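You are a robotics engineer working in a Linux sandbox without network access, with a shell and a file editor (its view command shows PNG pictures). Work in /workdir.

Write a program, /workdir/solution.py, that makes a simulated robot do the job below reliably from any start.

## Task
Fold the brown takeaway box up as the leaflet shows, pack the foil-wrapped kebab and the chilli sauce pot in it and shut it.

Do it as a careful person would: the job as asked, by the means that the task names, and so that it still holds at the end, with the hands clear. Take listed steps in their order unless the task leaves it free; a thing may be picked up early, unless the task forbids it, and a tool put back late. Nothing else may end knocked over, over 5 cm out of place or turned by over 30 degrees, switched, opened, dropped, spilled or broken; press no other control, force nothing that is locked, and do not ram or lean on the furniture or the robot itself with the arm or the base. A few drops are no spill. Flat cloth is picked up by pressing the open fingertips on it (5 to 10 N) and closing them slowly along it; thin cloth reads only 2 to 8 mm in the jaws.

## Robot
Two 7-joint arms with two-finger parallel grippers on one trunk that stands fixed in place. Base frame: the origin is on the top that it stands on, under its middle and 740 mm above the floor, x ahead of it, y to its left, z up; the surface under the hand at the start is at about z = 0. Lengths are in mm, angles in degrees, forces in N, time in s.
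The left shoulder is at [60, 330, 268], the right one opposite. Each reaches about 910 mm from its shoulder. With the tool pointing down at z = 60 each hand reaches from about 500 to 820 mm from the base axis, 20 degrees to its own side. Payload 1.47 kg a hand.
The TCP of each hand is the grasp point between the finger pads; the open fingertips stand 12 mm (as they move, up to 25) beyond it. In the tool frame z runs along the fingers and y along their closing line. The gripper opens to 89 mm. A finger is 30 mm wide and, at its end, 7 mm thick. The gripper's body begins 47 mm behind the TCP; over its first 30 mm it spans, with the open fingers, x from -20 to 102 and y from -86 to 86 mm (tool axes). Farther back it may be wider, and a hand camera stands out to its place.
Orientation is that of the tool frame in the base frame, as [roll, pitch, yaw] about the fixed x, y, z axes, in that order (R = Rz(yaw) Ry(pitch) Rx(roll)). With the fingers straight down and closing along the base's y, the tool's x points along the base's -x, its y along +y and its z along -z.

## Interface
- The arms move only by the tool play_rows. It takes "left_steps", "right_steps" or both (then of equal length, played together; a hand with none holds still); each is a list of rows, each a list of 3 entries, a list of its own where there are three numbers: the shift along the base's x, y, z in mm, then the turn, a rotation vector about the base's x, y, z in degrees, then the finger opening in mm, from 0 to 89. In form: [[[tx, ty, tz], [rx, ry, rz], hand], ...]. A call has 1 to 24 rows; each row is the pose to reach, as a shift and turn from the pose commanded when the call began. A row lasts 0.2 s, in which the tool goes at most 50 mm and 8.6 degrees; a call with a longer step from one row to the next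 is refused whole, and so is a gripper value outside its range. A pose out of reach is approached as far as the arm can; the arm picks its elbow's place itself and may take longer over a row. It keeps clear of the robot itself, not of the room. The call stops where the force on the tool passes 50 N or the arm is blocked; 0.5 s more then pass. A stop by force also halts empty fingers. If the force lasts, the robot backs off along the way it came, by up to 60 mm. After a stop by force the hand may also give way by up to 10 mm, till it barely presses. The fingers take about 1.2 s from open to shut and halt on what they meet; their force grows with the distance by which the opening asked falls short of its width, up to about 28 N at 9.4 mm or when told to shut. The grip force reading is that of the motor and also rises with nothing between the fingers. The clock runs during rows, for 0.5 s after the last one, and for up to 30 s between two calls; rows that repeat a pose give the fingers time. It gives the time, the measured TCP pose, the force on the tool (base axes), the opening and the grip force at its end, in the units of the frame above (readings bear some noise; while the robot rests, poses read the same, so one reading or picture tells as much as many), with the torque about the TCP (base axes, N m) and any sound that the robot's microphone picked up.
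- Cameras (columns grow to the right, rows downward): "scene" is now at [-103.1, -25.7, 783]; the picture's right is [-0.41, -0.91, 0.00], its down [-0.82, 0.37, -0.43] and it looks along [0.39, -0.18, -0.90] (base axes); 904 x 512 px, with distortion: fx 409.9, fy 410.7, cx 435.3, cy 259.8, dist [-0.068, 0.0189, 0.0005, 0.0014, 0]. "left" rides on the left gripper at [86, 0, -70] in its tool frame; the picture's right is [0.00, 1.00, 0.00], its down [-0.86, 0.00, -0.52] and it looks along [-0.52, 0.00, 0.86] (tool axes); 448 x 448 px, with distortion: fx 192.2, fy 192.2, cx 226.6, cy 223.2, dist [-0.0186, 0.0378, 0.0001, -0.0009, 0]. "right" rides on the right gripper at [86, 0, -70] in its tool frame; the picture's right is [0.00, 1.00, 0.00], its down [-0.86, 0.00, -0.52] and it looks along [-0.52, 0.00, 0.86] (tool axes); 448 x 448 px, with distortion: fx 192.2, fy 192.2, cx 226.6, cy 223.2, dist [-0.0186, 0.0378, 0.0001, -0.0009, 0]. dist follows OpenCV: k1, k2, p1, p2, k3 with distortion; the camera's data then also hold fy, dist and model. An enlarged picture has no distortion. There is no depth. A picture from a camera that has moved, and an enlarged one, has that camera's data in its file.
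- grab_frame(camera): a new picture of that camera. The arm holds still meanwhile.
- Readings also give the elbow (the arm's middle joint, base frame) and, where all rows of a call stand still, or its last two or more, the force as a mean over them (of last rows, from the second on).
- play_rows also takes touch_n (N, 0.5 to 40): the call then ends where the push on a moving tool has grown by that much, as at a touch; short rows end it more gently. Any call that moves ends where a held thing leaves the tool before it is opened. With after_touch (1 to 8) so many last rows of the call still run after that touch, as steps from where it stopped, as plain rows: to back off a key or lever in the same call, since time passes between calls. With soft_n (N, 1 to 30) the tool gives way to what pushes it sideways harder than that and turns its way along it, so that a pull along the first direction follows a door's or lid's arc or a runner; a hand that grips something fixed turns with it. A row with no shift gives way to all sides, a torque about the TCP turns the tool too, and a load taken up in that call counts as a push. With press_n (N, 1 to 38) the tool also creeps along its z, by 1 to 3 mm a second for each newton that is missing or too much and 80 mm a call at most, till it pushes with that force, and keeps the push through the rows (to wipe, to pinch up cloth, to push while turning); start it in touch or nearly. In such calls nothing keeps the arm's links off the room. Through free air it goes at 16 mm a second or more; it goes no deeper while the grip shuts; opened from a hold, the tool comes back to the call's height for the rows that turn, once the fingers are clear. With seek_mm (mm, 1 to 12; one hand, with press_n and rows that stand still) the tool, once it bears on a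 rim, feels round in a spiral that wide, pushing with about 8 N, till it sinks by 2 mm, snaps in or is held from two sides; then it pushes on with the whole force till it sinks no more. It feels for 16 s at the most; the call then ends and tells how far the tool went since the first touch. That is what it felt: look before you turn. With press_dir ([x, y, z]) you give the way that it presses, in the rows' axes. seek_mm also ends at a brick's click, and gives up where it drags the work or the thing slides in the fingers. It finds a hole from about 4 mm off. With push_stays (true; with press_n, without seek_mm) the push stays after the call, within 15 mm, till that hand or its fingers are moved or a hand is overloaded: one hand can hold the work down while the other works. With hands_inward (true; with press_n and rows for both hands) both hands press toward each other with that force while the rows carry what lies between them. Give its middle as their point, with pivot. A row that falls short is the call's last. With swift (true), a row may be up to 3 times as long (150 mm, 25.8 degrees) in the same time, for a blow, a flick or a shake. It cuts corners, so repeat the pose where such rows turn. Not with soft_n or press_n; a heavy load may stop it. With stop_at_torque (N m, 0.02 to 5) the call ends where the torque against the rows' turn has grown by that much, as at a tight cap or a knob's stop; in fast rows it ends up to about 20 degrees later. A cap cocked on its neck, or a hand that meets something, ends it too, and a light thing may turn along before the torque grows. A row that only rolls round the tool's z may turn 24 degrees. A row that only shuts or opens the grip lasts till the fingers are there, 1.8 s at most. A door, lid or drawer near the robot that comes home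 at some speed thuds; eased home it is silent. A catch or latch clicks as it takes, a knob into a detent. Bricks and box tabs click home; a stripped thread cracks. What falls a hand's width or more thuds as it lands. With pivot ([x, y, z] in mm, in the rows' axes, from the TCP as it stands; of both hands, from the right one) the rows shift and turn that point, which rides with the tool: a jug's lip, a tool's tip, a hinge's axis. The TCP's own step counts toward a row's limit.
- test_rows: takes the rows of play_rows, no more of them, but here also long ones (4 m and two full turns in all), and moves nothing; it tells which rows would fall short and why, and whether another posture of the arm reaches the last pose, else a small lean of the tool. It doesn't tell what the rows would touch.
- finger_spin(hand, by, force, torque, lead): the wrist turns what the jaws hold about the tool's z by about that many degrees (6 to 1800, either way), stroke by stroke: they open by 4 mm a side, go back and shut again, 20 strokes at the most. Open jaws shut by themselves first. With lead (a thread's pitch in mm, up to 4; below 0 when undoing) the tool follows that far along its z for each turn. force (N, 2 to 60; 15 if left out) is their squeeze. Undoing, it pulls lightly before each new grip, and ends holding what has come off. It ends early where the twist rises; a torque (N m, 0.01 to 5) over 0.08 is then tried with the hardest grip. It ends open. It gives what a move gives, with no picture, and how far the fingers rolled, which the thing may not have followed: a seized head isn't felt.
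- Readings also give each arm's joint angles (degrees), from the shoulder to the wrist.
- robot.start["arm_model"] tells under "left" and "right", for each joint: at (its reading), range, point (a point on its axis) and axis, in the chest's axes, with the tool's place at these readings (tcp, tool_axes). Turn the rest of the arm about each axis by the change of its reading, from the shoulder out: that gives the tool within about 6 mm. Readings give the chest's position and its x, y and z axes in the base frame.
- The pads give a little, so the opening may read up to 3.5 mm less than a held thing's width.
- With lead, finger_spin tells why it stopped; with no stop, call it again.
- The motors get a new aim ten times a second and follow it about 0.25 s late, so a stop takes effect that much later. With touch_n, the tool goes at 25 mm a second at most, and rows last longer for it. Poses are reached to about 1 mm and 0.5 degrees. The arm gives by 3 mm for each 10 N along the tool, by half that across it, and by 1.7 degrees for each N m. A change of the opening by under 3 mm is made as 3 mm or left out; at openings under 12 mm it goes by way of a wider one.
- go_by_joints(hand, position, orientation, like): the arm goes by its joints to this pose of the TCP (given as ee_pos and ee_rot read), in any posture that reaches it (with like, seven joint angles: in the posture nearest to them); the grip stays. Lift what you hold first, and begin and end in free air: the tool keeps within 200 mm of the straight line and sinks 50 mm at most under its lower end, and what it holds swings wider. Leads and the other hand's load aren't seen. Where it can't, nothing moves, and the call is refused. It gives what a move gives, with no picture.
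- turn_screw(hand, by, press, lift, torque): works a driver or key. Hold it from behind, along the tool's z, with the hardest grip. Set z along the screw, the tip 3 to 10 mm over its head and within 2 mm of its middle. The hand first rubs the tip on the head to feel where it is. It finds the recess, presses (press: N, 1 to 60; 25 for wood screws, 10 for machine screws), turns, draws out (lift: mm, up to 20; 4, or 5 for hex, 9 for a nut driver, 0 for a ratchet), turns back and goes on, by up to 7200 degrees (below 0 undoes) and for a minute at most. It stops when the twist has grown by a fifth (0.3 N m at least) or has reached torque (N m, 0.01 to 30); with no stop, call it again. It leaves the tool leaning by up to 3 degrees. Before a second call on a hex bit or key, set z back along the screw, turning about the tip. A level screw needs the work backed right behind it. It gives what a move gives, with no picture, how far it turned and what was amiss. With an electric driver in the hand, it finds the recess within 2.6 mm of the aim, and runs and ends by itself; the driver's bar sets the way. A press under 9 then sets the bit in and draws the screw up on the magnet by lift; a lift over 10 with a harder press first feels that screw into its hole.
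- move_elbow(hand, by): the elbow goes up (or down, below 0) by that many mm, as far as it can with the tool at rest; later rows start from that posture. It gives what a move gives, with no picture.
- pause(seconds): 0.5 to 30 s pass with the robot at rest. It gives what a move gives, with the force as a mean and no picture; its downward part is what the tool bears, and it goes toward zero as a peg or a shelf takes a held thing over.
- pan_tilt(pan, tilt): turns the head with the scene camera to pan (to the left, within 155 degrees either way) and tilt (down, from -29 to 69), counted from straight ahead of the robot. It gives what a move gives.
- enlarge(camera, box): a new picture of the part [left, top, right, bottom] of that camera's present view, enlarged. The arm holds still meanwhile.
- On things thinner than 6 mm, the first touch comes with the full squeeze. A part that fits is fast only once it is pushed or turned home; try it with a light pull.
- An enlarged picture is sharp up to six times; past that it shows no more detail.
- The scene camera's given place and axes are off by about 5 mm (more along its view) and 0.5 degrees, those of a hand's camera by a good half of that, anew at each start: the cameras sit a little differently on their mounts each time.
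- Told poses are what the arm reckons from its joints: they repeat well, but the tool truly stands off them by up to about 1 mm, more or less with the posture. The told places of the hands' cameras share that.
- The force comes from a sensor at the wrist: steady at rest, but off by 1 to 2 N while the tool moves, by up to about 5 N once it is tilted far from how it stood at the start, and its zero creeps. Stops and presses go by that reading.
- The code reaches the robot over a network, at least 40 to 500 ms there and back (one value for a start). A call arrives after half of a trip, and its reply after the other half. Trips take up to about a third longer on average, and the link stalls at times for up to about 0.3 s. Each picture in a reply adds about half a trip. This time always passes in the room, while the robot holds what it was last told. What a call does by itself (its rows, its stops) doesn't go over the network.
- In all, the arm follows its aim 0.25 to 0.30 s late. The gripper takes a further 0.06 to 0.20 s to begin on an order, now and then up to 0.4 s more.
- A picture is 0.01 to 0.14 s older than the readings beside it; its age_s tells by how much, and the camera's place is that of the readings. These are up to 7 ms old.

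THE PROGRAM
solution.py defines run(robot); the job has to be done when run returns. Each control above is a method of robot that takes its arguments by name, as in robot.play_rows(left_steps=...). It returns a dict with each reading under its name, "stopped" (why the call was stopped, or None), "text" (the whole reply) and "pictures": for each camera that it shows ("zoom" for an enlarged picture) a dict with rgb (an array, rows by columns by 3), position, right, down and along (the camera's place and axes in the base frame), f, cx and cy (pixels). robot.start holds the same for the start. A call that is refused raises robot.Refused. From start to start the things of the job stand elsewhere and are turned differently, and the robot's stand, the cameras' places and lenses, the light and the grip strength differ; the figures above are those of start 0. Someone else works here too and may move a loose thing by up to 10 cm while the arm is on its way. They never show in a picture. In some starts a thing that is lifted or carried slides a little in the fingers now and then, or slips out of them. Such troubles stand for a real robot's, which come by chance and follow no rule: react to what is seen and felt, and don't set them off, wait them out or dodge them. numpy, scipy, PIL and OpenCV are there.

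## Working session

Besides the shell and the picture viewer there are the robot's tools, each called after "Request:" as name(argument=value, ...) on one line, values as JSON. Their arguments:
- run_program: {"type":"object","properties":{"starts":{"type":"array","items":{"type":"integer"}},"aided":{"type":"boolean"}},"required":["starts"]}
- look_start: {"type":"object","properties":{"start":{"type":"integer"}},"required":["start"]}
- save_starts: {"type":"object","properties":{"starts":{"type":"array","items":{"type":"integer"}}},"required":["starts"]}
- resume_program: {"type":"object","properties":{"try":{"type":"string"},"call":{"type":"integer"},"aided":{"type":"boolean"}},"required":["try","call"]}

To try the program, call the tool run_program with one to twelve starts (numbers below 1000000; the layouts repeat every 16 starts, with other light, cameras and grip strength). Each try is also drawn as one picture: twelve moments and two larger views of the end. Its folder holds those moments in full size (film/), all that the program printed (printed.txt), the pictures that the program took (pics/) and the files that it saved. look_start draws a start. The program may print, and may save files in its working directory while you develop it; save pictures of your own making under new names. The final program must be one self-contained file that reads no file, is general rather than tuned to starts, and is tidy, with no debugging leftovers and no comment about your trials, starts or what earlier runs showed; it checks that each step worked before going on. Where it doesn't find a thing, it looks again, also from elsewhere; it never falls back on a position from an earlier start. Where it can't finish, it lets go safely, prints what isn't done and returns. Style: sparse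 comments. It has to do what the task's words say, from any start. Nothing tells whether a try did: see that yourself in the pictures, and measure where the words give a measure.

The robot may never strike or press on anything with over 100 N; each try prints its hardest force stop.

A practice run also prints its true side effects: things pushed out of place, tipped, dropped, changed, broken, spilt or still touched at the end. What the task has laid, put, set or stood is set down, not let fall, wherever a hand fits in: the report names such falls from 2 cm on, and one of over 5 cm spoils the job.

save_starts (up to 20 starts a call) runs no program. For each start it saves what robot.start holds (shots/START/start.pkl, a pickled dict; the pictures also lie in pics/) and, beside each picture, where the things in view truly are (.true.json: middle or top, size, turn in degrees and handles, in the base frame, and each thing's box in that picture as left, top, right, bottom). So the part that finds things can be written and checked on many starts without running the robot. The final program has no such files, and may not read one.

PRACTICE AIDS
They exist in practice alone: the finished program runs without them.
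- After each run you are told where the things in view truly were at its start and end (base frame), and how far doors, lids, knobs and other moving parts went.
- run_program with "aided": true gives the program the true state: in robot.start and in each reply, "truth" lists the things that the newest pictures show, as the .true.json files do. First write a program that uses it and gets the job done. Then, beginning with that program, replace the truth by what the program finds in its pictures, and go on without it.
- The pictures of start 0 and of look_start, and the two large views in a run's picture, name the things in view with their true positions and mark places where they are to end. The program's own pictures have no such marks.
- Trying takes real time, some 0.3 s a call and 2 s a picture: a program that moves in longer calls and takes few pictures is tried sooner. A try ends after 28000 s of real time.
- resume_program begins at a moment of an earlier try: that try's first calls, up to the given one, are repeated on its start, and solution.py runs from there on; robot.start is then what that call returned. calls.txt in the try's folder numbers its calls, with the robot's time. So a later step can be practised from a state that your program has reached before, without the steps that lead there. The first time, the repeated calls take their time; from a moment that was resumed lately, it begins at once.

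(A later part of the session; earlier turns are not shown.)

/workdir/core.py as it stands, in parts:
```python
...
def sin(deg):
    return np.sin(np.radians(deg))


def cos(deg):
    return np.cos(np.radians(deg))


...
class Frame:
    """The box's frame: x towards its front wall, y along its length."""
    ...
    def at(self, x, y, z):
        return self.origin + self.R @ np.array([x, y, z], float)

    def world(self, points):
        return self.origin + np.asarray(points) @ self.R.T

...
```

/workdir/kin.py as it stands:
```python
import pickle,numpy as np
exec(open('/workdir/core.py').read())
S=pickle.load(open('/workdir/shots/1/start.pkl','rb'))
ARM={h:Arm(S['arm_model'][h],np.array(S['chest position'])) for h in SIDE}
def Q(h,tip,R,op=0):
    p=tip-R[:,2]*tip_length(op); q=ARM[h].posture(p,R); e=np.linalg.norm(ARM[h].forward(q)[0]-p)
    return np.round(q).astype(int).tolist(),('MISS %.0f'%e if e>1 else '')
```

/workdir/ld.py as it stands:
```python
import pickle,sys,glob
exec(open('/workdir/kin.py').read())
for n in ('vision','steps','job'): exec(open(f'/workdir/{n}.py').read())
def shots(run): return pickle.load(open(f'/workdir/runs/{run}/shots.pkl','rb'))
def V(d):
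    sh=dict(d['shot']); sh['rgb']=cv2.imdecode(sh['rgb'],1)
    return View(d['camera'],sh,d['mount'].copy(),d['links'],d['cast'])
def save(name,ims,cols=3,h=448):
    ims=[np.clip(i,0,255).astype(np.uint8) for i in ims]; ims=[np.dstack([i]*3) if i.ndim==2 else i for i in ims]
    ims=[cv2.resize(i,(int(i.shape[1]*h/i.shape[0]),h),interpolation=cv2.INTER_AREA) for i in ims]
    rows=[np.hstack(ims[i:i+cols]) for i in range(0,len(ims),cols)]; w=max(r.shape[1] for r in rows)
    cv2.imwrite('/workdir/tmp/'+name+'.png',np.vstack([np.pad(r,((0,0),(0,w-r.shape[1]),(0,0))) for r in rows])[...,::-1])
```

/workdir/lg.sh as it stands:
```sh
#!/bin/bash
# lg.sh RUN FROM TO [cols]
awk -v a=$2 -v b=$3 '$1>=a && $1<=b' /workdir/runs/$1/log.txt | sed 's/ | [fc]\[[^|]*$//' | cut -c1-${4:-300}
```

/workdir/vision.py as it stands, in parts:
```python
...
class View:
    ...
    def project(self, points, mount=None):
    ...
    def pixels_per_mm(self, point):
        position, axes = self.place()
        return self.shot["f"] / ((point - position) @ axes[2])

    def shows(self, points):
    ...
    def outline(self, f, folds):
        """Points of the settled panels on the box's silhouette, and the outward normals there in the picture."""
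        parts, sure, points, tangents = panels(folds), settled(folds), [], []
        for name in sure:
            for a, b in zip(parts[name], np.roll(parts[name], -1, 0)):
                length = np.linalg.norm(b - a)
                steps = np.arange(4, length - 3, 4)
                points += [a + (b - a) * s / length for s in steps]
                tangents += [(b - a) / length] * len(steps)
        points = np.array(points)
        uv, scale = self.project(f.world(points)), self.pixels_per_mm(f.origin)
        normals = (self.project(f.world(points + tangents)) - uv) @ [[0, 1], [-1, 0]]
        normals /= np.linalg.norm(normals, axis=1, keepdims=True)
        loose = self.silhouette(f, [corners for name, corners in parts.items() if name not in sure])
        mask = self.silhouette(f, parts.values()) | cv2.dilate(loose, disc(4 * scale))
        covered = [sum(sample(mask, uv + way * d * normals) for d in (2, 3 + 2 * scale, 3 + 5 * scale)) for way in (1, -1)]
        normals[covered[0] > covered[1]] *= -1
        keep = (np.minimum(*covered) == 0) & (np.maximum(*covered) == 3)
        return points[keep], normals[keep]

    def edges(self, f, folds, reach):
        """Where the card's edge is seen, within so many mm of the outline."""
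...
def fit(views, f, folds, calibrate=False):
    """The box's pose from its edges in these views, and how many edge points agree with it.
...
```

Request:
resume_program(try="045_start1", call=154, aided=true)

```text
start 1: the program ran to its end; ended at 757 s after 177 calls; force stops 0; side effects: none; picture: runs/049_start1/film.png
truly, at the start (base frame, mm): brown takeaway box middle [207.0, 136.0, 1.0], turned 91.0 degrees; foil-wrapped kebab middle [280.0, -190.0, 15.0], turned 116.0 degrees; brown takeaway box inside top [203.0, 136.0, 2.0], turned 91.0 degrees; chilli sauce pot middle [213.0, 473.0, 14.0], turned -95.0 degrees; pickle pot middle [85.0, 490.0, 14.0], turned 90.0 degrees; brown takeaway box left front ear middle [302.0, 12.0, 1.0], turned to -0.0 degrees (shut 90.0, open 0.0); brown takeaway box front wall middle [300.0, 139.0, 1.0], turned to 0.0 degrees (shut 90.0, open 0.0); brown takeaway box left outer wall middle [210.0, 6.0, 1.0], turned to 0.0 degrees (shut 90.0, open 0.0); brown takeaway box left wall top middle [211.0, -27.0, 1.0], turned to 0.0 degrees (shut 90.0, open 0.0); garlic sauce pot middle [285.0, 490.0, 14.0], turned 90.0 degrees; brown takeaway box left inner wall middle [212.0, -59.0, 1.0], turned to 0.0 degrees (shut 90.0, open 0.0); brown takeaway box right front ear middle [295.0, 266.0, 1.0], turned to -0.0 degrees (shut 90.0, open 0.0); brown takeaway box right outer wall middle [203.0, 267.0, 1.0], turned to 0.0 degrees (shut 90.0, open 0.0); brown takeaway box left back ear middle [118.0, 7.0, 1.0], turned to 0.0 degrees (shut 90.0, open 0.0); brown takeaway box back wall middle [113.0, 134.0, 1.0], turned to -0.0 degrees (shut 90.0, open 0.0); brown takeaway box right wall top middle [203.0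, 300.0, 1.0], turned to 0.0 degrees (shut 90.0, open 0.0)
truly, at the end (base frame, mm): brown takeaway box middle [356.0, 9.0, 1.0], turned -86.0 degrees; foil-wrapped kebab middle [340.0, 8.0, 17.0], turned -85.0 degrees; brown takeaway box left lid wing middle [347.0, 100.0, 83.0], turned to 92.8 degrees (shut 90.0, open 0.0); garlic sauce pot middle [285.0, 490.0, 14.0], turned 90.0 degrees; brown takeaway box right lid wing middle [360.0, -83.0, 83.0], turned to 93.1 degrees (shut 90.0, open 0.0); brown takeaway box left wall top middle [349.0, 107.0, 61.0], turned to 88.0 degrees (shut 90.0, open 0.0); brown takeaway box right wall top middle [363.0, -90.0, 61.0], turned to 87.8 degrees (shut 90.0, open 0.0); brown takeaway box left outer wall middle [349.0, 109.0, 31.0], turned to 89.6 degrees (shut 90.0, open 0.0); brown takeaway box left inner wall middle [350.0, 104.0, 32.0], turned to 91.3 degrees (shut 90.0, open 0.0); brown takeaway box right outer wall middle [363.0, -92.0, 31.0], turned to 89.6 degrees (shut 90.0, open 0.0); brown takeaway box left front ear middle [314.0, 104.0, 30.0], turned to 89.6 degrees (shut 90.0, open 0.0); brown takeaway box right front ear middle [328.0, -92.0, 30.0], turned to 89.6 degrees (shut 90.0, open 0.0); brown takeaway box right inner wall middle [363.0, -87.0, 32.0], turned to 91.5 degrees (shut 90.0, open 0.0); brown takeaway box tuck flap middle [293.0, 4.0, 136.0], turned to 41.0 degrees (shut 90.0, open 0.0); brown takeaway box lid middle [369.0, 9.0, 99.0], turned to 50.8 degrees (shut 90.0, open 0.0); pickle pot middle [85.0, 490.0, 14.0], turned 90.0 degrees
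truly, parts that move: brown takeaway box left front ear turns from 90 (shut) to 0 (open) degrees: -0 at the start, -0 to 90.4 on the way, 89.6 at the end; brown takeaway box front wall turns from 90 (shut) to 0 (open) degrees: 0 at the start, 0 to 90.5 on the way, 89.8 at the end; brown takeaway box left outer wall turns from 90 (shut) to 0 (open) degrees: 0 at the start, 0 to 90.5 on the way, 89.6 at the end; brown takeaway box left wall top turns from 90 (shut) to 0 (open) degrees: 0 at the start, 0 to 101.1 on the way, 88 at the end; brown takeaway box left inner wall turns from 90 (shut) to 0 (open) degrees: 0 at the start, 0 to 106.4 on the way, 91.3 at the end; brown takeaway box right front ear turns from 90 (shut) to 0 (open) degrees: -0 at the start, -0 to 90 on the way, 89.6 at the end; brown takeaway box right outer wall turns from 90 (shut) to 0 (open) degrees: 0 at the start, 0 to 90.4 on the way, 89.6 at the end; brown takeaway box left back ear turns from 90 (shut) to 0 (open) degrees: 0 at the start, 0 to 90.9 on the way, 89.6 at the end
   [167] heard: click, click
clicks 2
 #177 loc l 0.4 -0.1 0.1 > -1.0 2.5 0.1
 #188 loc r 0.6 -0.6 0.1 > 0.2 3.0 -0.1
   [201] heard: click, click
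clicks 2
 #211 loc r 0.2 -0.3 -0.1 > 0.6 3.4 -0.2
 #214 loc r 0.3 0.7 -0.1 > -0.8 3.3 0.0
== 6 #217 t498 elbow 31 back=90? front=90? Lbackear=90 Lfrontear=90 Linner=92 Louter=90 Lwalltop=88 Rbackear=90? Rfrontear=90? Rinner=92 Router=90 Rwalltop=88
 #220 loc lr -0.3 -0.7 0.1 > -0.8 2.7 -0.4
 #225 kebab [-2.5 -2.5] 0
== 7 #237 t535 elbow 0 back=90? front=90? Lbackear=90 Lfrontear=90 Linner=92 Louter=90 Lwalltop=88 Rbackear=90? Rfrontear=90? Rinner=92 Router=90 Rwalltop=88
 #240 loc lr 0.0 0.0 0.0 > -0.7 2.8 -0.3
 #245 chilli [-1.2 -6.3] 
== 8 #258 t579 elbow 6 back=90? front=90? Lbackear=90 Lfrontear=90 Linner=92 Louter=90 Lwalltop=88 Rbackear=90? Rfrontear=90? Rinner=92 Router=90 Rwalltop=88
 #261 loc lr 0.0 0.0 0.0 > -0.8 2.7 -0.4
 #274 loc r -0.4 -0.3 -0.2 > -0.8 2.8 -0.3
== 9 #291 t667 elbow 0 back=90? front=90? Lbackear=90 Lfrontear=90 Linner=92 Llidwing=93 Louter=90 Lwalltop=88 Rbackear=90? Rfrontear=90? Rinner=92 Rlidwing=93 Router=90 Rwalltop=88
 #294 loc lr -1.6 0.0 -0.3 > -0.8 3.2 -0.2
 #300 loc r 0.6 -1.0 0.3 > -0.6 3.2 0.0
 #312 loc r 0.1 -0.5 -0.2 > -0.7 3.2 -0.1
   [318] stopped in row 10 (right hand): the held thing left the tool
height 52.956328191293395
 #331 loc lr 57.7 3.2 -3.6 > 80.1 1.4 -3.3
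== 10 #331 t756 elbow 2 back=90? front=90? Lbackear=90 Lfrontear=90 Linner=91 Llidwing=93 Louter=90 Lwalltop=88 lid=58? Rbackear=90? Rfrontear=90 Rinner=92 Rlidwing=93 Router=90 Rwalltop=88 tuckflap=43?
```

```bash
cd /workdir; ./lg.sh 049_start1 157 168 235 | sed 's/ q\[[^]]*\]//g; s/ box [^|]*|//; s/| r \[.*//; s/front=90.*Lfrontear=90//; s/Rbackear.*Rfrontear=90?*//'; ./lg.sh 049_start1 296 331 435 | sed 's/ q\[[^]]*\]//g; s/back=90.*Lwalltop=88?*//; s/Rbackear.*Rwalltop=88?*//'
```

```text
157 right_back<roll_sides t380 back=82 ?  | l [-119, -133, 151] f[-0.6, -0.1, 0.5] w0.0 
158 right_back<roll_sides t382 back=92 ? Llidwing=3 lid=3  | l [-67, -134, 150] f[-0.8, -0.2, 0.3] w0.0 
159 right_back<roll_sides t384 back=91   | l [-94, -211, 171] f[-0.6, -0.3, 0.1] w0.0 
160 swing<roll_side t386 back=91   | l [-24, -243, 127] f[-0.7, -0.3, 0.4] w0.0 
161 roll_side<roll_sides t388 back=91 ?  | l [-25, -243, -22] f[-0.9, -0.6, 0.3] w0.0 
162 roll_side<roll_sides t391 back=88  Linner=10 Louter=21 Lwalltop=11  | l [38, -208, 38] f[-0.8, -1.3, 0.2] w0.0 
163 roll_side<roll_sides t394 back=88  Linner=6 Louter=88 Lwalltop=6  | l [38, -103, 99] f[-0.9, -1.0, 0.5] w0.0 
164 roll_side<roll_sides t397 back=88  Linner=14 Louter=90 Lwalltop=36  | l [37, -91, 81] f[-0.3, -1.9, 1.0] w49.9 
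165 roll_side<roll_sides t400 back=88  Linner=60 Louter=90 Lwalltop=101  | l [38, -93, 25] f[-0.1, 0.8, 0.9] w19.1 
166 roll_side<roll_sides t402 back=88  Linner=106 Louter=90 Lwalltop=74  | l [39, -99, 24] f[-0.1, -0.0, 0.8] w6.4 
167 roll_side<roll_sides t403 back=88  Linner=92 Louter=90 Lwalltop=88  | l [37, -98, 20] f[2.7, -2.5, 13.7] w6.4 
168 roll_side<roll_sides t406 back=88  Linner=92 Louter=90 Lwalltop=88  | l [37, -99, 14] f[-0.1, -0.3, 0.3] w40.0 
296 hold<pin_box t671 box 298.2 2.8 -179.5 |   | l [36, -112, 69] f[-0.7, 0.1, 0.2] w0.0 | r [-59, 348, 300] f[0.1, 0.1, 0.1] w40.0
297 touch<hold t674 box 298.2 2.8 -179.5 |   | l [35, -111, 58] f[-0.7, -0.6, 1.0] w0.0 | r [-59, 348, 300] f[0.0, 0.3, 0.0] w40.0
298 press<hold t675 box 298.6 2.0 -179.8 |   | l [35, -111, 58] f[-0.1, -0.3, 11.0] w0.0 | r [-61, 347, 300] f[-0.1, 0.0, 0.1] w40.0
299 zoom<locate t675 box 298.6 2.0 -179.8 |   | l [35, -111, 58] f[-0.1, -0.3, 11.0] w0.0 | r [-61, 347, 300] f[-0.1, 0.0, 0.1] w40.0
300 look<locate t675 box 298.6 2.0 -179.8 |   | l [35, -111, 58] f[-0.1, -0.3, 11.0] w0.0 | r [-61, 347, 300] f[-0.1, 0.0, 0.1] w40.0
301 grip<swing t677 box 298.6 2.0 -179.8 |   | l [35, -111, 58] f[-0.1, -0.2, 10.9] w0.0 | r [-61, 347, 300] f[0.3, 0.3, 0.2] w60.1
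302 swing<take_tuck t679 box 298.6 2.0 -179.8 |   | l [35, -111, 58] f[-0.1, -0.4, 11.1] w0.0 | r [-66, 199, 280] f[0.0, 0.4, 0.0] w60.1
303 take_tuck<shut t681 box 298.6 2.0 -179.8 |   | l [35, -111, 58] f[-0.0, -0.6, 11.2] w0.0 | r [-66, 58, 214] f[0.3, 0.1, 0.0] w60.1
304 pinch<take_tuck t684 box 298.6 2.0 -179.8 |   | l [35, -111, 58] f[-0.1, -0.4, 11.0] w0.0 | r [-66, 58, 217] f[0.0, 0.1, -0.2] w2.0
305 crease_tuck<shut t687 box 299.3 2.3 -179.4 | back=85 front=90 Lbackear=91 Lfrontear=90 Linner=92 Llidwing=93 Louter=90 Lwalltop=88 lid=-23  tuckflap=90 | l [35, -111, 57] f[-1.4, -3.2, 13.4] w0.0 | r [-100, 59, 184] f[-0.3, 0.1, 4.3] w2.0
306 crease_tuck<shut t700 box 299.4 2.0 -179.2 | back=86 front=90 Lbackear=91 Lfrontear=90 Linner=92 Llidwing=93 Louter=90 Lwalltop=88 lid=-24  tuckflap=91 | l [34, -111, 57] f[-1.3, -2.7, 12.9] w0.0 | r [-100, 59, 184] f[-0.5, 0.2, 3.6] w2.0
307 crease_tuck<shut t701 box 298.7 1.8 -179.6 | back=89 front=90 Lbackear=91 Lfrontear=90 Linner=92 Llidwing=93 Louter=90 Lwalltop=88 lid=-11  tuckflap=50 | l [35, -111, 57] f[-1.1, -2.9, 13.0] w0.0 | r [-74, 59, 205] f[-0.1, 0.4, 1.7] w2.0
308 drop_tuck<shut t703 box 298.7 1.8 -179.6 | back=89 front=90 Lbackear=91 Lfrontear=90 Linner=92 Llidwing=93 Louter=90 Lwalltop=88 lid=-11  tuckflap=51 | l [35, -111, 57] f[0.1, -0.4, 11.0] w0.0 | r [-75, 59, 204] f[0.0, 0.4, -0.2] w40.0
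309 drop_tuck<shut t706 box 298.7 1.8 -179.6 | back=89 front=90 Lbackear=91 Lfrontear=90 Linner=92 Llidwing=93 Louter=90 Lwalltop=88 lid=-11  tuckflap=51 | l [35, -111, 57] f[0.2, -0.7, 11.3] w0.0 | r [-65, 201, 281] f[0.5, 0.3, -0.4] w40.0
310 swing<rest t708 box 298.7 1.5 -179.6 | back=89 front=90 Lbackear=91 Lfrontear=90 Linner=92 Llidwing=93 Louter=90 Lwalltop=88 lid=-11  tuckflap=51 | l [35, -112, 57] f[-0.1, -0.6, 11.2] w0.0 | r [-59, 347, 300] f[0.3, 0.2, 0.1] w40.0
311 zoom<locate t708 box 298.7 1.5 -179.6 | back=89 front=90 Lbackear=91 Lfrontear=90 Linner=92 Llidwing=93 Louter=90 Lwalltop=88 lid=-11  tuckflap=51 | l [35, -112, 57] f[-0.1, -0.6, 11.2] w0.0 | r [-59, 347, 300] f[0.3, 0.2, 0.1] w40.0
312 look<locate t708 box 298.7 1.5 -179.6 | back=89 front=90 Lbackear=91 Lfrontear=90 Linner=92 Llidwing=93 Louter=90 Lwalltop=88 lid=-11  tuckflap=51 | l [35, -112, 57] f[-0.1, -0.6, 11.2] w0.0 | r [-59, 347, 300] f[0.3, 0.2, 0.1] w40.0
313 grip<swing t710 box 298.7 1.5 -179.6 | back=89 front=90 Lbackear=91 Lfrontear=90 Linner=92 Llidwing=93 Louter=90 Lwalltop=88 lid=-11  tuckflap=51 | l [35, -112, 57] f[-0.2, -0.3, 11.1] w0.0 | r [-59, 347, 300] f[0.3, 0.2, 0.4] w88.0
314 swing<shut_lid t713 box 298.7 1.5 -179.6 | back=89 front=90 Lbackear=91 Lfrontear=90 Linner=92 Llidwing=93 Louter=90 Lwalltop=88 lid=-11  tuckflap=51 | l [35, -112, 57] f[-0.0, -0.5, 11.0] w0.0 | r [-66, 200, 280] f[0.1, 0.3, 0.2] w88.0
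315 shut_lid<shut t716 box 299.2 1.5 -179.5 |  lid=-11  tuckflap=52 | l [35, -112, 57] f[-0.2, -0.4, 10.9] w0.0 | r [-45, 25, 166] f[0.0, 0.1, 0.2] w88.0
316 shut_lid<shut t720 box 298.8 1.5 -179.6 |  lid=40  tuckflap=52 | l [35, -112, 57] f[-1.3, -3.0, 13.2] w0.0 | r [49, 25, 138] f[-0.1, -0.3, 1.0] w88.0
317 shut_lid<shut t721 box 298.7 1.1 -179.7 |  lid=44  tuckflap=54 | l [35, -112, 57] f[-1.0, -3.1, 13.5] w0.0 | r [48, 25, 144] f[-0.9, 2.0, 2.8] w65.6
318 shut_lid<shut t725 box 358.2 9.2 -175.4 |  lid=73  tuckflap=13 | l [88, -113, 38] f[-0.9, 0.1, 0.4] w0.0 | r [82, 26, 96] f[0.7, -0.8, 1.1] w58.3
319 shut_lid<shut t725 box 358.2 9.2 -175.4 |  lid=72  tuckflap=13 | l [88, -113, 38] f[-0.6, 0.1, 0.2] w0.0 | r [82, 26, 98] f[0.8, 0.0, 1.1] w58.3
320 shut_lid<shut t727 box 358.6 9.2 -175.2 |  lid=81  tuckflap=30 | l [88, -113, 38] f[-0.5, 0.2, 0.1] w0.0 | r [82, 26, 72] f[-0.5, 0.3, 0.8] w73.3
321 shut_lid<shut t730 box 356.2 8.6 -175.9 |  lid=77  tuckflap=39 | l [87, -112, 38] f[-0.5, 0.1, 0.2] w0.0 | r [139, 22, 68] f[0.3, 0.5, 0.5] w75.9
322 touch<shut_lid t734 box 356.2 8.6 -175.9 |  lid=81  tuckflap=45 | l [87, -112, 38] f[-0.6, 0.1, 0.2] w0.0 | r [139, 23, 53] f[0.2, 0.1, 0.6] w75.9
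323 shut_lid<shut t746 box 356.2 8.6 -175.9 |  lid=81  tuckflap=45 | l [87, -112, 38] f[-0.6, 0.2, 0.1] w0.0 | r [139, 23, 53] f[0.4, 0.3, 0.4] w75.9
324 leave<shut_lid t748 box 356.2 8.6 -175.9 |  lid=58  tuckflap=43 | l [87, -112, 38] f[-0.6, 0.1, 0.2] w0.0 | r [139, 23, 113] f[0.1, 0.5, 0.2] w75.9
325 leave<release t749 box 356.2 8.6 -175.9 |  lid=58  tuckflap=43 | l [88, -112, 52] f[0.2, -0.4, -0.1] w0.0 | r [139, 23, 113] f[0.2, 0.3, -0.2] w75.9
326 release<shut t751 box 356.2 8.6 -175.9 |  lid=58  tuckflap=43 | l [52, -167, 130] f[-0.6, 0.0, 0.2] w0.0 | r [139, 23, 113] f[0.1, 0.3, 0.1] w75.9
327 swing<rest t753 box 356.1 8.7 -176.0 |  lid=58  tuckflap=43 | l [-28, -335, 300] f[-0.4, 0.3, 0.0] w0.0 | r [139, 23, 113] f[0.0, 0.4, 0.1] w75.9
328 swing<rest t756 box 356.0 8.7 -176.0 |  lid=58?  tuckflap=43? | l [-27, -335, 299] f[-0.6, 0.3, 0.0] w0.0 | r [21, 354, 301] f[0.1, 0.1, -0.1] w75.9
329 zoom<locate t756 box 356.0 8.7 -176.0 |  lid=58?  tuckflap=43? | l [-27, -335, 299] f[-0.6, 0.3, 0.0] w0.0 | r [21, 354, 301] f[0.1, 0.1, -0.1] w75.9
330 look<locate t756 box 356.0 8.7 -176.0 |  lid=58?  tuckflap=43? | l [-27, -335, 299] f[-0.6, 0.3, 0.0] w0.0 | r [21, 354, 301] f[0.1, 0.1, -0.1] w75.9
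331 look<locate t756 box 356.0 8.7 -176.0 |  lid=58?  tuckflap=43? | l [-27, -335, 299] f[-0.6, 0.3, 0.0] w0.0 | r [21, 354, 301] f[0.1, 0.1, -0.1] w75.9
```

View /workdir/runs/049_start1/film.png

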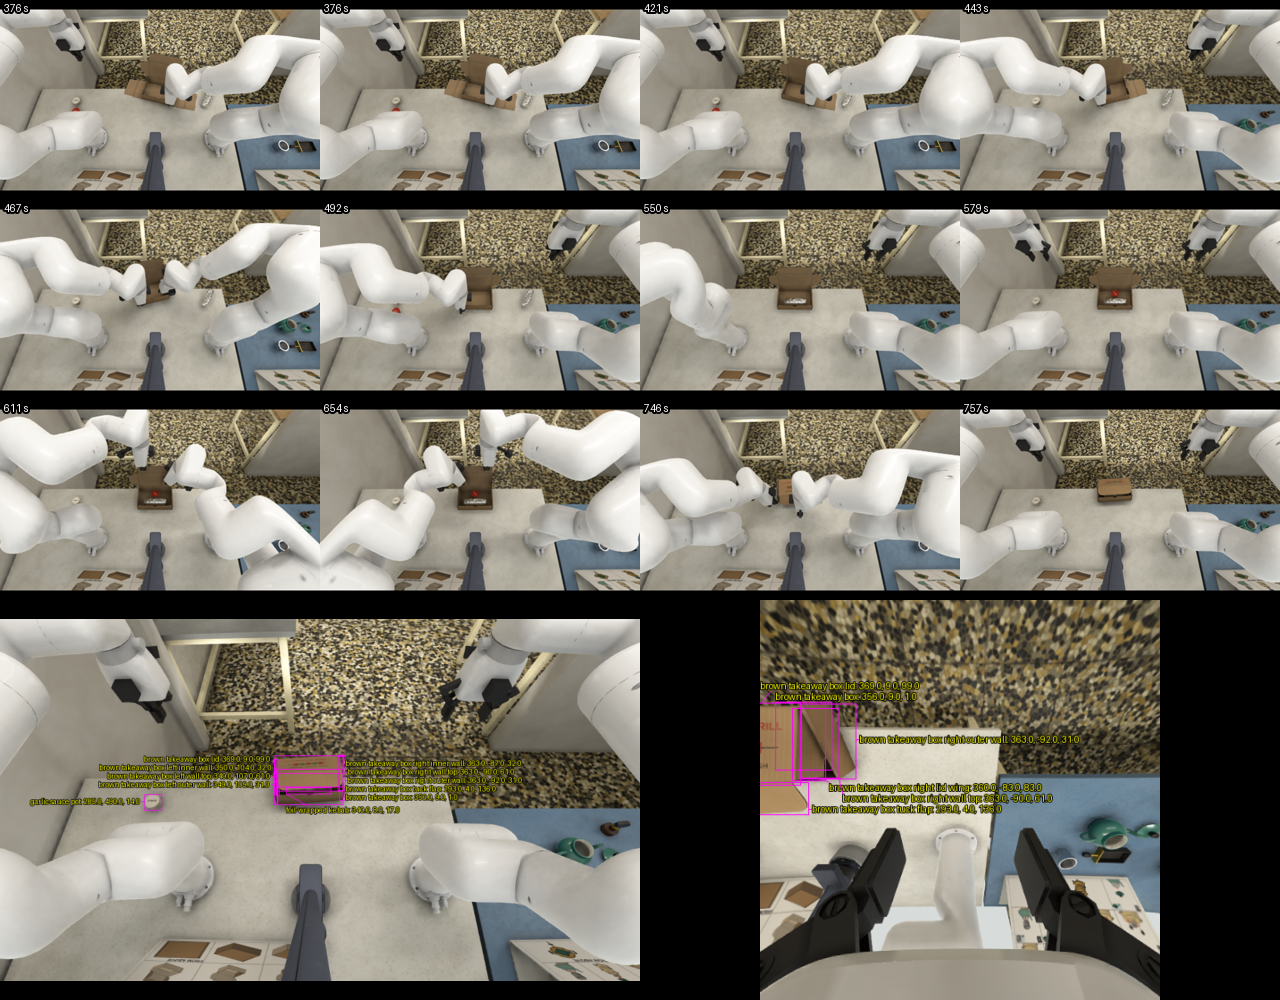

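```bash
cd /workdir && ls runs | grep -E "^04[0-2]"; tail -45 runs/042_start1/printed.txt | cut -c1-250
```

```text
040_start1
041_start1
042_start1
#3 pinned box 298.4 -0.6 -179.7  | back=90 front=90 Llidwing=93 Rlidwing=93 tuckflap=2 | l tip[34.8, -110.7, 57.5] f[0.1, -0.4, 9.7]
#8 took box 298.6 -1.0 -179.8  | back=90 front=90 Llidwing=93 Rlidwing=93 | r tip[-65.8, 57.4, 214.6] f[0.3, 0.3, 0.1]
#10 tuck box 299.2 -0.6 -179.5  | back=87 front=90 Llidwing=93 lid=-25 Rlidwing=93 tuckflap=91 | r tip[-98.9, 57.5, 184.0] f[-1.1, 2.5, 4.5]
   q right [47.7, -17.4, 11.8, 156.2, -91.7, 46.4, 43.0]
#13 tuck box 298.7 -0.7 -179.6  | back=91 front=90 Llidwing=93 lid=-8 Rlidwing=93 tuckflap=52 | r tip[-18.3, 199.2, 264.6] f[0.2, -0.0, -0.2]
#14 creased box 298.7 -0.7 -179.6  | back=91 front=90 Llidwing=93 lid=-8 Rlidwing=93 tuckflap=52
#17 lid 72 box 298.8 -1.2 -179.5  | back=91 front=90 Llidwing=93 lid=17 Rlidwing=93 tuckflap=52 | r tip[13.8, 23.8, 163.6] f[-0.6, 0.4, 0.8]
#18 lid 56 box 298.9 -1.1 -179.5  | front=90 Llidwing=93 lid=32 Rlidwing=93 tuckflap=52 | r tip[39.6, 24.5, 149.1] f[-1.0, 0.0, 0.3]
#19 lid 48 box 298.9 -1.1 -179.5  | front=90 Llidwing=93 lid=40 Rlidwing=93 tuckflap=52 | r tip[49.7, 24.3, 138.2] f[-0.8, -0.4, 0.7]
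#20 over box 298.6 -1.4 -179.7  | front=90 Llidwing=93 lid=48 Rlidwing=93 tuckflap=53 | r tip[48.8, 24.2, 133.8] f[0.2, -0.0, 1.2]
#21 90 box 298.6 -1.7 -179.7  | front=90 Llidwing=93 lid=49 Rlidwing=93 tuckflap=90 | r tip[27.3, 23.8, 109.3] f[1.1, 0.6, 1.3]
#22 109 box 298.6 -1.7 -179.7  | front=90 Llidwing=93 lid=54 Rlidwing=93 tuckflap=107 | r tip[20.2, 23.4, 98.9] f[2.3, -0.6, 2.9]
#23 in box 298.6 -1.7 -179.7  | front=90 Llidwing=93 lid=67 Rlidwing=93 tuckflap=110 | r tip[18.1, 23.6, 79.9] f[0.9, 1.1, 4.2]
#24 16 box 298.6 -1.7 -179.7  | front=90 Llidwing=93 lid=69 Rlidwing=93 tuckflap=104 | r tip[19.9, 23.7, 76.3] f[1.1, 0.1, 4.0]
   [25] stopped in row 3 (right hand): the held thing left the tool; the commanded pose is now the measured one
#26 slide box 297.6 -2.1 -180.2  | front=90 Llidwing=93 lid=77 Rlidwing=93 tuckflap=100 | r tip[41.8, 23.2, 74.3] f[-1.2, 0.4, 1.2]
#27 slide box 297.4 -2.3 -180.3  | front=90 Llidwing=93 lid=82 Rlidwing=93 tuckflap=97 | r tip[62.0, 23.7, 71.0] f[-0.7, 0.9, 1.1]
#28 slide box 297.1 -2.4 -180.5  | front=89 Llidwing=93 lid=85 Rlidwing=93 tuckflap=94 | r tip[79.2, 24.0, 68.1] f[0.5, 0.3, 0.3]
#29 down box 297.1 -2.7 -180.6  | front=89 Llidwing=93 lid=91 Rlidwing=93 tuckflap=89 | r tip[78.0, 23.6, 57.7] f[0.7, -0.2, 1.8]
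#30 dwell box 297.1 -2.7 -180.6  | front=89 Llidwing=93 lid=91 Rlidwing=93 tuckflap=89 | r tip[78.9, 23.9, 57.8] f[-0.1, 0.4, 1.4]
#31 up box 297.1 -2.7 -180.6  | front=89 Llidwing=93 lid=91 Rlidwing=93 tuckflap=89 | r tip[79.2, 24.0, 107.8] f[0.4, 0.1, -0.1]
#32 shut box 297.1 -2.7 -180.6  | front=89 Llidwing=93 lid=91 Rlidwing=93 tuckflap=89
#39 end box 296.7 -2.7 -180.3  | Llidwing=93 lid=91 Rlidwing=93
```

```bash
cd /workdir && cat > /tmp/b.py <<'E'
exec(open('/workdir/ld.py').read())
np.set_printoptions(precision=1,suppress=True,linewidth=200)
S=shots('045_start1')
for d in S[:12]: print(d['n'],d['stage'],d['camera'],np.round(d['box'],1),d['mount'],np.array(d['shot']['position']),d['shot'].get('age_s'))
views=[V(d) for d in S[1:6]]
g=Frame(*S[1]['box'])
for v in views:
    v.mount=np.zeros(6); f,n=fit([v],g,{}); print(v.camera,f.origin[:2]-g.origin[:2],round(f.heading-g.heading,2),n)
m={c:np.zeros(6) for c in('scene','left','right')}
for v in views: v.mount=m[v.camera]
f,n=fit(views,g,{},calibrate=True); print(f.origin[:2]-g.origin[:2],f.heading-g.heading,n,m)
for v in views:
    f,n=fit([v],g,{}); print(v.camera,f.origin[:2]-g.origin[:2],round(f.heading-g.heading,2),n)
print({k:(t['centre'],t.get('pivot'),t['yaw']) for k,t in S[1]['truth'].items() if k in('box','front wall','back wall','left outer wall','right outer wall')})
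E
python3 /tmp/b.py; cat /tmp/e.py
```

```text
4 0 scene [206.6 136.4   1.4] [ 4.4  1.2 -3.3  0.5 -0.7  0. ] [-96.6   0.  783.8] 0.098
5 0 scene [206.6 136.4   1.4] [ 4.4  1.2 -3.3  0.5 -0.7  0. ] [-96.6   0.  783.8] 0.086
6 0 left [206.6 136.4   1.4] [ 0.5 -4.5  3.6  0.1  0.   0.1] [447.  344.1 383.1] 0.104
7 0 right [206.6 136.4   1.4] [ 2.  -0.8  6.   0.1  0.2 -0.1] [ 446.3 -344.8  381.9] 0.078
10 0 left [206.6 136.4   1.4] [ 0.5 -4.5  3.6  0.1  0.   0.1] [309.3 337.2 353.8] 0.099
11 0 right [206.6 136.4   1.4] [ 2.  -0.8  6.   0.1  0.2 -0.1] [ 310.7 -336.   352.7] 0.107
13 0 scene [206.6 136.4   1.4] [ 4.4  1.2 -3.3  0.5 -0.7  0. ] [-96.6   0.  783.8] 0.104
18 1 right [206.6 136.4   1.4] [ 2.  -0.8  6.   0.1  0.2 -0.1] [236.8 -99.7 172.1] 0.106
23 1 scene [206.6 136.4   1.4] [ 4.4  1.2 -3.3  0.5 -0.7  0. ] [-96.6  -0.1 783.8] 0.106
24 1 left [206.6 136.4   1.4] [ 0.5 -4.5  3.6  0.1  0.   0.1] [446.6 345.6 384.1] 0.1
25 1 right [206.6 136.4   1.4] [ 2.  -0.8  6.   0.1  0.2 -0.1] [ 446.1 -345.1  388.8] 0.098
29 1 right [206.6 136.4   1.4] [ 2.  -0.8  6.   0.1  0.2 -0.1] [ 323.9 -346.   153.4] 0.103
scene [-4.4 -9.5] -0.4 254
left [-5.1 -5.4] 0.11 283
right [0.1 9.2] -0.25 129
left [-2.4 -7.6] -0.08 292
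right [4.1 3.1] -0.22 221
[ 1.  -2.8] -0.074650570916317 1220 {'scene': array([ 4.4,  1.2, -3.3,  0.5, -0.7,  0. ]), 'left': array([ 0.5, -4.4,  3.6,  0.1,  0. ,  0.1]), 'right': array([ 2. , -0.8,  6. ,  0.1,  0.2, -0.1])}
scene [ 1.  -2.8] -0.08 281
left [ 1.  -2.8] -0.03 283
right [ 0.7 -2.6] 0.14 132
left [ 1.  -2.9] -0.13 301
right [ 1.  -2.6] -0.09 219
import pickle,time
exec(open('/workdir/core.py').read()); exec(open('/workdir/vision.py').read())
ALL={}
for s in range(12):
    d=pickle.load(open(f'/workdir/runs/043_start{s}/survey.pkl','rb')); t0=time.time()
    M={c:np.zeros(6) for c in ('scene','left','right')}
    V=[View(p['cam'],p,M[p['cam']]) for p in d['D']]
    f=search(V[0],{},Frame(220,0,0),range(-180,180,4)); t1=time.time()
    f0,n0=fit([V[0]],f,{})
    g,n=fit([V[i] for i in (1,2,3,4,5)],f0,{},True)
    e=lambda f:np.round(np.r_[f.origin[:2],f.heading]-d['box'],1)
    print(s,e(f),e(f0),n0,e(g),n,'t%.1f %.1f'%(t1-t0,time.time()-t1),[np.round(m,1).tolist() for m in M.values()][0],[np.round(np.log(V[a].white/V[b].white),2).tolist() for a,b in ((1,4),)])
    ALL[s]=(M,g)
    # residual by model point
    pts,nr,fo=V[3].edges(g,{},4); G=g.local(V[3].ground(fo,1)); ALL[s]+=(pts,G)
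pickle.dump({s:(v[0],(*v[1].origin[:2],v[1].heading),v[2],v[3]) for s,v in ALL.items()},open('/workdir/tmp/cal.pkl','wb'))Traceback (most recent call last):
  File "/tmp/b.py", line 14, in <module>
    print({k:(t['centre'],t.get('pivot'),t['yaw']) for k,t in S[1]['truth'].items() if k in('box','front wall','back wall','left outer wall','right outer wall')})
                                         ~^^^^^^^
KeyError: 'yaw'
```

```bash
cd /workdir && cat > /tmp/b.py <<'E'
exec(open('/workdir/ld.py').read())
np.set_printoptions(precision=1,suppress=True,linewidth=200)
S=shots('045_start1')
flat=[d for d in S if not d['folds'] and d['stage']<=2]
for d in flat: print(d['n'],d['camera'],np.round(d['box'],1),np.array(d['shot']['position']),np.array(d['shot']['along']).round(2).tolist(),d['shot']['rgb'].shape)
g=Frame(*S[1]['box'])
def go(ns):
    m={c:np.zeros(6) for c in('scene','left','right')}
    views=[V(d) for d in flat if d['n'] in ns]
    for v in views: v.mount=m[v.camera]
    f,n=fit(views,g,{},calibrate=True); print(ns,f.origin[:2]-g.origin[:2],round(f.heading-g.heading,2),n,{k:v.round(2).tolist() for k,v in m.items()})
    for v in views:
        f,n=fit([v],g,{}); print('   ',v.camera,f.origin[:2]-g.origin[:2],round(f.heading-g.heading,2),n)
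go([5,6,7,10,11,18]); go([d['n'] for d in flat if 'dist' in d['shot'] and d['camera']!='scene']+[5])
E
python3 /tmp/b.py
```

```text
4 scene [206.6 136.4   1.4] [-96.6   0.  783.8] [0.44, 0.0, -0.9] (755873,)
5 scene [206.6 136.4   1.4] [-96.6   0.  783.8] [0.44, 0.0, -0.9] (590495,)
6 left [206.6 136.4   1.4] [447.  344.1 383.1] [-0.52, 0.0, -0.86] (291574,)
7 right [206.6 136.4   1.4] [ 446.3 -344.8  381.9] [-0.52, 0.0, -0.86] (376490,)
10 left [206.6 136.4   1.4] [309.3 337.2 353.8] [0.0, -0.52, -0.86] (330147,)
11 right [206.6 136.4   1.4] [ 310.7 -336.   352.7] [-0.0, 0.52, -0.86] (372876,)
13 scene [206.6 136.4   1.4] [-96.6   0.  783.8] [0.44, 0.0, -0.9] (755828,)
18 right [206.6 136.4   1.4] [236.8 -99.7 172.1] [0.29, -0.59, -0.75] (352922,)
23 scene [206.6 136.4   1.4] [-96.6  -0.1 783.8] [0.44, 0.0, -0.9] (756695,)
24 left [206.6 136.4   1.4] [446.6 345.6 384.1] [-0.52, -0.0, -0.86] (292001,)
25 right [206.6 136.4   1.4] [ 446.1 -345.1  388.8] [-0.52, 0.0, -0.86] (383874,)
29 right [206.6 136.4   1.4] [ 323.9 -346.   153.4] [-0.35, 0.69, -0.63] (326798,)
40 scene [206.6 136.4   1.4] [-96.6  -0.1 783.8] [0.44, 0.0, -0.9] (586748,)
41 left [206.6 136.4   1.4] [446.6 345.5 384.1] [-0.52, -0.0, -0.86] (292699,)
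42 right [206.6 136.4   1.4] [ 446.7 -345.4  392.3] [-0.52, 0.01, -0.86] (380786,)
50 scene [206.6 136.6   1.4] [-96.7  -0.1 783.8] [0.44, 0.0, -0.9] (587816,)
51 left [206.6 136.6   1.4] [342.  260.9 255.2] [0.02, -0.52, -0.86] (335268,)<string>:157: RuntimeWarning: invalid value encountered in divide
Traceback (most recent call last):
  File "/tmp/b.py", line 14, in <module>
    go([5,6,7,10,11,18]); go([d['n'] for d in flat if 'dist' in d['shot'] and d['camera']!='scene']+[5])
    ~~^^^^^^^^^^^^^^^^^^
  File "/tmp/b.py", line 11, in go
    f,n=fit(views,g,{},calibrate=True); print(ns,f.origin[:2]-g.origin[:2],round(f.heading-g.heading,2),n,{k:v.round(2).tolist() for k,v in m.items()})
        ~~~^^^^^^^^^^^^^^^^^^^^^^^^^^^
  File "<string>", line 220, in fit
  File "<string>", line 167, in edges
  File "<string>", line 159, in outline
  File "<string>", line 71, in disc
cv2.error: OpenCV(4.12.0) /io/opencv/modules/imgproc/src/filterengine.hpp:367: error: (-215:Assertion failed) anchor.inside(Rect(0, 0, ksize.width, ksize.height)) in function 'normalizeAnchor'
```

```bash
cd /workdir && python3 - <<'E'
s=open('vision.py').read()
s=s.replace("""        return self.shot["f"] / ((point - position) @ axes[2])
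""","""        return self.shot["f"] / max(100, (point - position) @ axes[2])
""")
s=s.replace("""        normals /= np.linalg.norm(normals, axis=1, keepdims=True)
""","""        normals /= np.linalg.norm(normals, axis=1, keepdims=True) + 1e-9
""")
open('vision.py','w').write(s)
E
sed -i 's/^for d in flat: print.*//' /tmp/b.py; python3 /tmp/b.py
```

```text
[5, 6, 7, 10, 11, 18] [ 1.4 -2.5] -0.07 1226 {'scene': [4.14, 0.94, -3.1, 0.5, -0.68, 0.03], 'left': [0.82, -4.73, 3.95, 0.13, -0.02, 0.09], 'right': [0.93, -0.98, 6.33, 0.07, 0.3, -0.09]}
    scene [ 1.4 -2.5] -0.08 281
    left [ 1.4 -2.7] -0.04 285
    right [ 0.7 -2.5] 0.15 133
    left [ 1.2 -2.6] -0.14 303
    right [ 1.6 -2.3] -0.07 219
    right [0. 0.] 0.0 0
[6, 7, 10, 11, 18, 24, 25, 29, 41, 42, 51, 5] [ 1.  -2.2] 0.0 2416 {'scene': [4.27, 1.11, -3.19, 0.5, -0.71, -0.04], 'left': [-0.04, -4.96, 3.61, 0.05, 0.03, 0.07], 'right': [0.9, -0.66, 5.36, 0.1, 0.33, -0.07]}
    scene [ 1.  -2.2] 0.0 281
    left [ 1.  -2.6] 0.0 283
    right [ 0.6 -2.1] 0.15 133
    left [ 0.6 -3. ] -0.12 302
    right [ 1.1 -1.7] -0.05 220
    right [0. 0.] 0.0 0
    left [ 1.  -2.1] 0.0 289
    right [ 0.9 -2. ] -0.05 134
    right [ 0.8 -2.6] 0.05 201
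    left [ 1.1 -2.2] -0.01 284
    right [ 0.6 -2.1] 0.14 136
    left [ 1.2 -1.6] 0.01 146
```

```bash
cd /workdir && cat > /tmp/b.py <<'E'
exec(open('/workdir/ld.py').read())
np.set_printoptions(precision=2,suppress=True,linewidth=200)
S=shots('045_start1')
flat=[d for d in S if not d['folds'] and d['stage']<=2]
g=Frame(*S[1]['box'])
ns=[5,6,7,10,11,29,51]
views=[V(d) for d in flat if d['n'] in ns]
f0=Frame(g.origin[0]+1,g.origin[1]-2.7,g.heading)
E=[v.edges(f0,{},4) for v in views]
cams=['scene','left','right']
def solve(fix,use):
    def mis(x):
        f=g if fix else Frame(*x[:3]); m=dict(zip(cams,x[3:21].reshape(3,6)))
        return [((v.project(f.world(p),m[v.camera])-fo)*n).sum(1)+x[21+i] for i,(v,(p,n,fo)) in enumerate(zip(views,E))]
    sp=np.r_[[5,5,7,.5,.5,.5],[3,3,4,.3,.3,.3]*2,[.7]*len(views)]
    x=np.r_[g.origin[:2],g.heading,np.zeros(18+len(views))]
    def cost(x):
        m=np.concatenate([a for i,a in enumerate(mis(x)) if i in use]); return np.r_[np.sign(m)*np.sqrt(np.log1p(m**2)),x[3:]/sp,(x[:3]-[*g.origin[:2],g.heading])/30]
    r=least_squares(cost,x,method='lm'); x=r.x
    print('fix',fix,'cost %.1f'%(2*r.cost),x[:3]-[*g.origin[:2],g.heading],x[3:21].reshape(3,6).tolist().__repr__()[:0],x[3:21].reshape(3,6),x[21:],np.array([np.median(np.abs(a)) for a in mis(x)]))
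for use in ([0,1,2,3,4],[0,1,2,3,4,5,6],[1,3],[1,3,6],[2,4]):
    print(use); solve(0,use); 
solve(1,range(7))
E
python3 /tmp/b.py
```

```text
[0, 1, 2, 3, 4]
fix 0 cost 253.4 [ 1.07 -2.75 -0.08]  [[ 4.28  1.21 -3.17  0.5  -0.67  0.03]
 [ 0.46 -4.46  3.71  0.12  0.01  0.08]
 [ 2.08 -0.78  5.94  0.12  0.24 -0.1 ]] [ 0.05 -0.28 -0.01 -0.3  -0.34  0.    0.  ] [0.28 0.26 0.25 0.21 0.36 0.45 0.44]
[0, 1, 2, 3, 4, 5, 6]
fix 0 cost 339.3 [ 0.6  -2.65  0.04]  [[ 4.7   1.39 -3.27  0.5  -0.71 -0.07]
 [-0.78 -3.71  3.46  0.17  0.1   0.07]
 [ 1.24 -0.54  5.08  0.14  0.34 -0.13]] [ 0.05 -0.17 -0.05 -0.33 -0.26 -0.18 -0.27] [0.28 0.29 0.26 0.21 0.33 0.31 0.27]
[1, 3]
fix 0 cost 106.0 [ 1.06 -3.27  0.  ]  [[ 0.    0.    0.    0.    0.    0.  ]
 [ 0.18 -4.17  3.56  0.12  0.07  0.01]
 [ 0.    0.    0.    0.    0.    0.  ]] [ 0.   -0.23  0.   -0.25  0.    0.    0.  ] [5.81 0.25 2.38 0.21 1.43 1.42 0.38]
[1, 3, 6]
fix 0 cost 138.7 [ 1.65 -4.15  0.41]  [[ 0.    0.    0.    0.    0.    0.  ]
 [-0.46 -3.14  3.74  0.18  0.25 -0.28]
 [ 0.    0.    0.    0.    0.    0.  ]] [ 0.   -0.22  0.   -0.26  0.    0.   -0.28] [5.53 0.28 2.75 0.22 1.5  1.53 0.22]
[2, 4]
fix 0 cost 73.3 [ 1.48  2.12 -0.21]  [[0.   0.   0.   0.   0.   0.  ]
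 [0.   0.   0.   0.   0.   0.  ]
 [0.89 1.1  1.37 0.16 0.27 0.13]] [0.   0.   0.33 0.   0.19 0.   0.  ] [7.05 2.41 0.22 3.15 0.33 0.34 2.31]
fix 1 cost 417.2 [0. 0. 0.]  [[ 2.27  1.8  -3.52  0.49 -0.72 -0.03]
 [-1.57 -5.51  3.51  0.13 -0.    0.35]
 [ 1.71 -0.04  3.18  0.11  0.29 -0.11]] [ 0.06 -0.11  0.29 -0.61  0.01  0.13 -0.56] [0.28 0.46 0.22 0.4  0.32 0.28 0.27]
```

```bash
cd /workdir && cat runs/045_start1/printed.txt | head -40 | cut -c1-200; cat > /tmp/c.py <<'E'
exec(open('/workdir/ld.py').read())
ims=[]
for run,ns in (('045_start1',(18,29)),('049_start1',(225,245))):
    for d in shots(run):
        if d['n'] in ns:
            v=V(d); im=np.clip(v.rgb*200,0,255).astype(np.uint8).copy()
            for k,t in d['truth'].items():
                if k.startswith('chilli'):
                    c=np.array(t['centre'],float)
                    for z in (0,28):
                        for p in v.project([[c[0]+23.5*cos(a),c[1]+23.5*sin(a),z] for a in range(0,360,20)]): cv2.circle(im,tuple(np.round(p).astype(int)),1,(0,0,255),-1)
                if k.startswith('foil'):
                    c=np.array(t['centre'],float); f=Frame(c[0],c[1],t['yaw'])
                    for p in v.project([f.at(x,y,z) for x in(-70,-35,0,35,70) for y in(-20,20) for z in (0,30)]): cv2.circle(im,tuple(np.round(p).astype(int)),1,(0,0,255),-1)
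            ims.append(im)
save('hov',ims,2,600)
E
python3 /tmp/c.py
```

```text
 #13 kebab [-5.  5.] 4
 #13 chilli [-1.2 -2.5] 
== 0 #13 t16 elbow 0 
 #18 kebab [2.5 2.5] 4
 #25 kebab [-5.5 -3. ] 1
 #29 kebab [-8.  2.] -3
== 1 #39 t70 elbow 0 
 #42 loc lr 1.0 -2.8 -0.1 > 0.9 -2.8 -0.1
 #51 loc l -0.0 -0.2 0.0 > 1.2 -2.6 -0.0
   [63] stopped in row 2 (right hand): the held thing left the tool
== 2 #66 t115 elbow 4 front=70
 #68 loc r 2.2 -0.9 0.0 > 1.0 -3.0 -0.2
 #74 loc r -0.2 0.0 0.0 > -0.5 2.7 -0.1
== 3 #74 t136 elbow 1 front=68
 #99 loc l -1.6 0.4 -0.5 > 0.0 2.6 -0.1
   [105] stopped in row 2 (right hand): the held thing left the tool
== 4 #108 t234 elbow 40 back=90 front=90 Lbackear=-12 Lfrontear=-11 Rbackear=-12 Rfrontear=-11
 #111 loc r 1.1 0.1 0.0 > 0.6 3.2 -0.0
 #127 loc r 0.4 -0.1 -0.2 > 0.5 3.2 -0.2
 #138 loc l -0.1 0.4 -0.0 > -0.6 2.6 -0.1
 #154 loc l -0.1 0.2 0.0 > -0.7 2.6 -0.1
== 5 #154 t376 elbow 39 back=82 front=90 Lbackear=91 Lfrontear=90 Rbackear=91 Rfrontear=90
clicks 0
 #171 loc l 0.0 0.0 0.0 > -0.8 3.4 -0.2
 #182 loc r -12.5 -9.2 0.5 > -12.3 -5.9 0.1
   [189] stops so far: 1, the hardest at 61 N | stopped in row 11 (right hand): the force on the tool passed its limit at 61 N (the readings are from after the stop)
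  File "solution.py", line 1259, in roll_sides
    if not roll_side(b, self.box, hand):
           ~~~~~~~~~^^^^^^^^^^^^^^^^^^^
  File "solution.py", line 770, in roll_side
    b.move(hand, *map(over, (0, 10, 20, 35, 50, 65, 80, *range(90, 161, 10))), step=8)
    ~~~~~~^^^^^^^^^^^^^^^^^^^^^^^^^^^^^^^^^^^^^^^^^^^^^^^^^^^^^^^^^^^^^^^^^^^^^^^^^^^^
  File "solution.py", line 212, in move
    return self.play({hand: path}, **options)
           ~~~~~~~~~^^^^^^^^^^^^^^^^^^^^^^^^^
  File "solution.py", line 207, in play
    raise Failed("the arm stopped: " + (stopped or reply["text"].split("out of reach")[1][:160]))
<run_path>.Failed: the arm stopped: stopped in row 11 (right hand): the force on the tool passed its limit at 61 N (the readings are from after the stop); the commanded pose is now the measured one

188 roll_side<roll_sides t445 box 344.6 29.8 -165.4 | back=86 front=90 Lbackear=91 Lfrontear=90 Linner=58 Louter=41 Lwalltop=40 Rbackear=91 Rfrontear=90 | l [64, -70, 36] f[-0.3, -0.0, 0.3] w2.0 q[3, 
```

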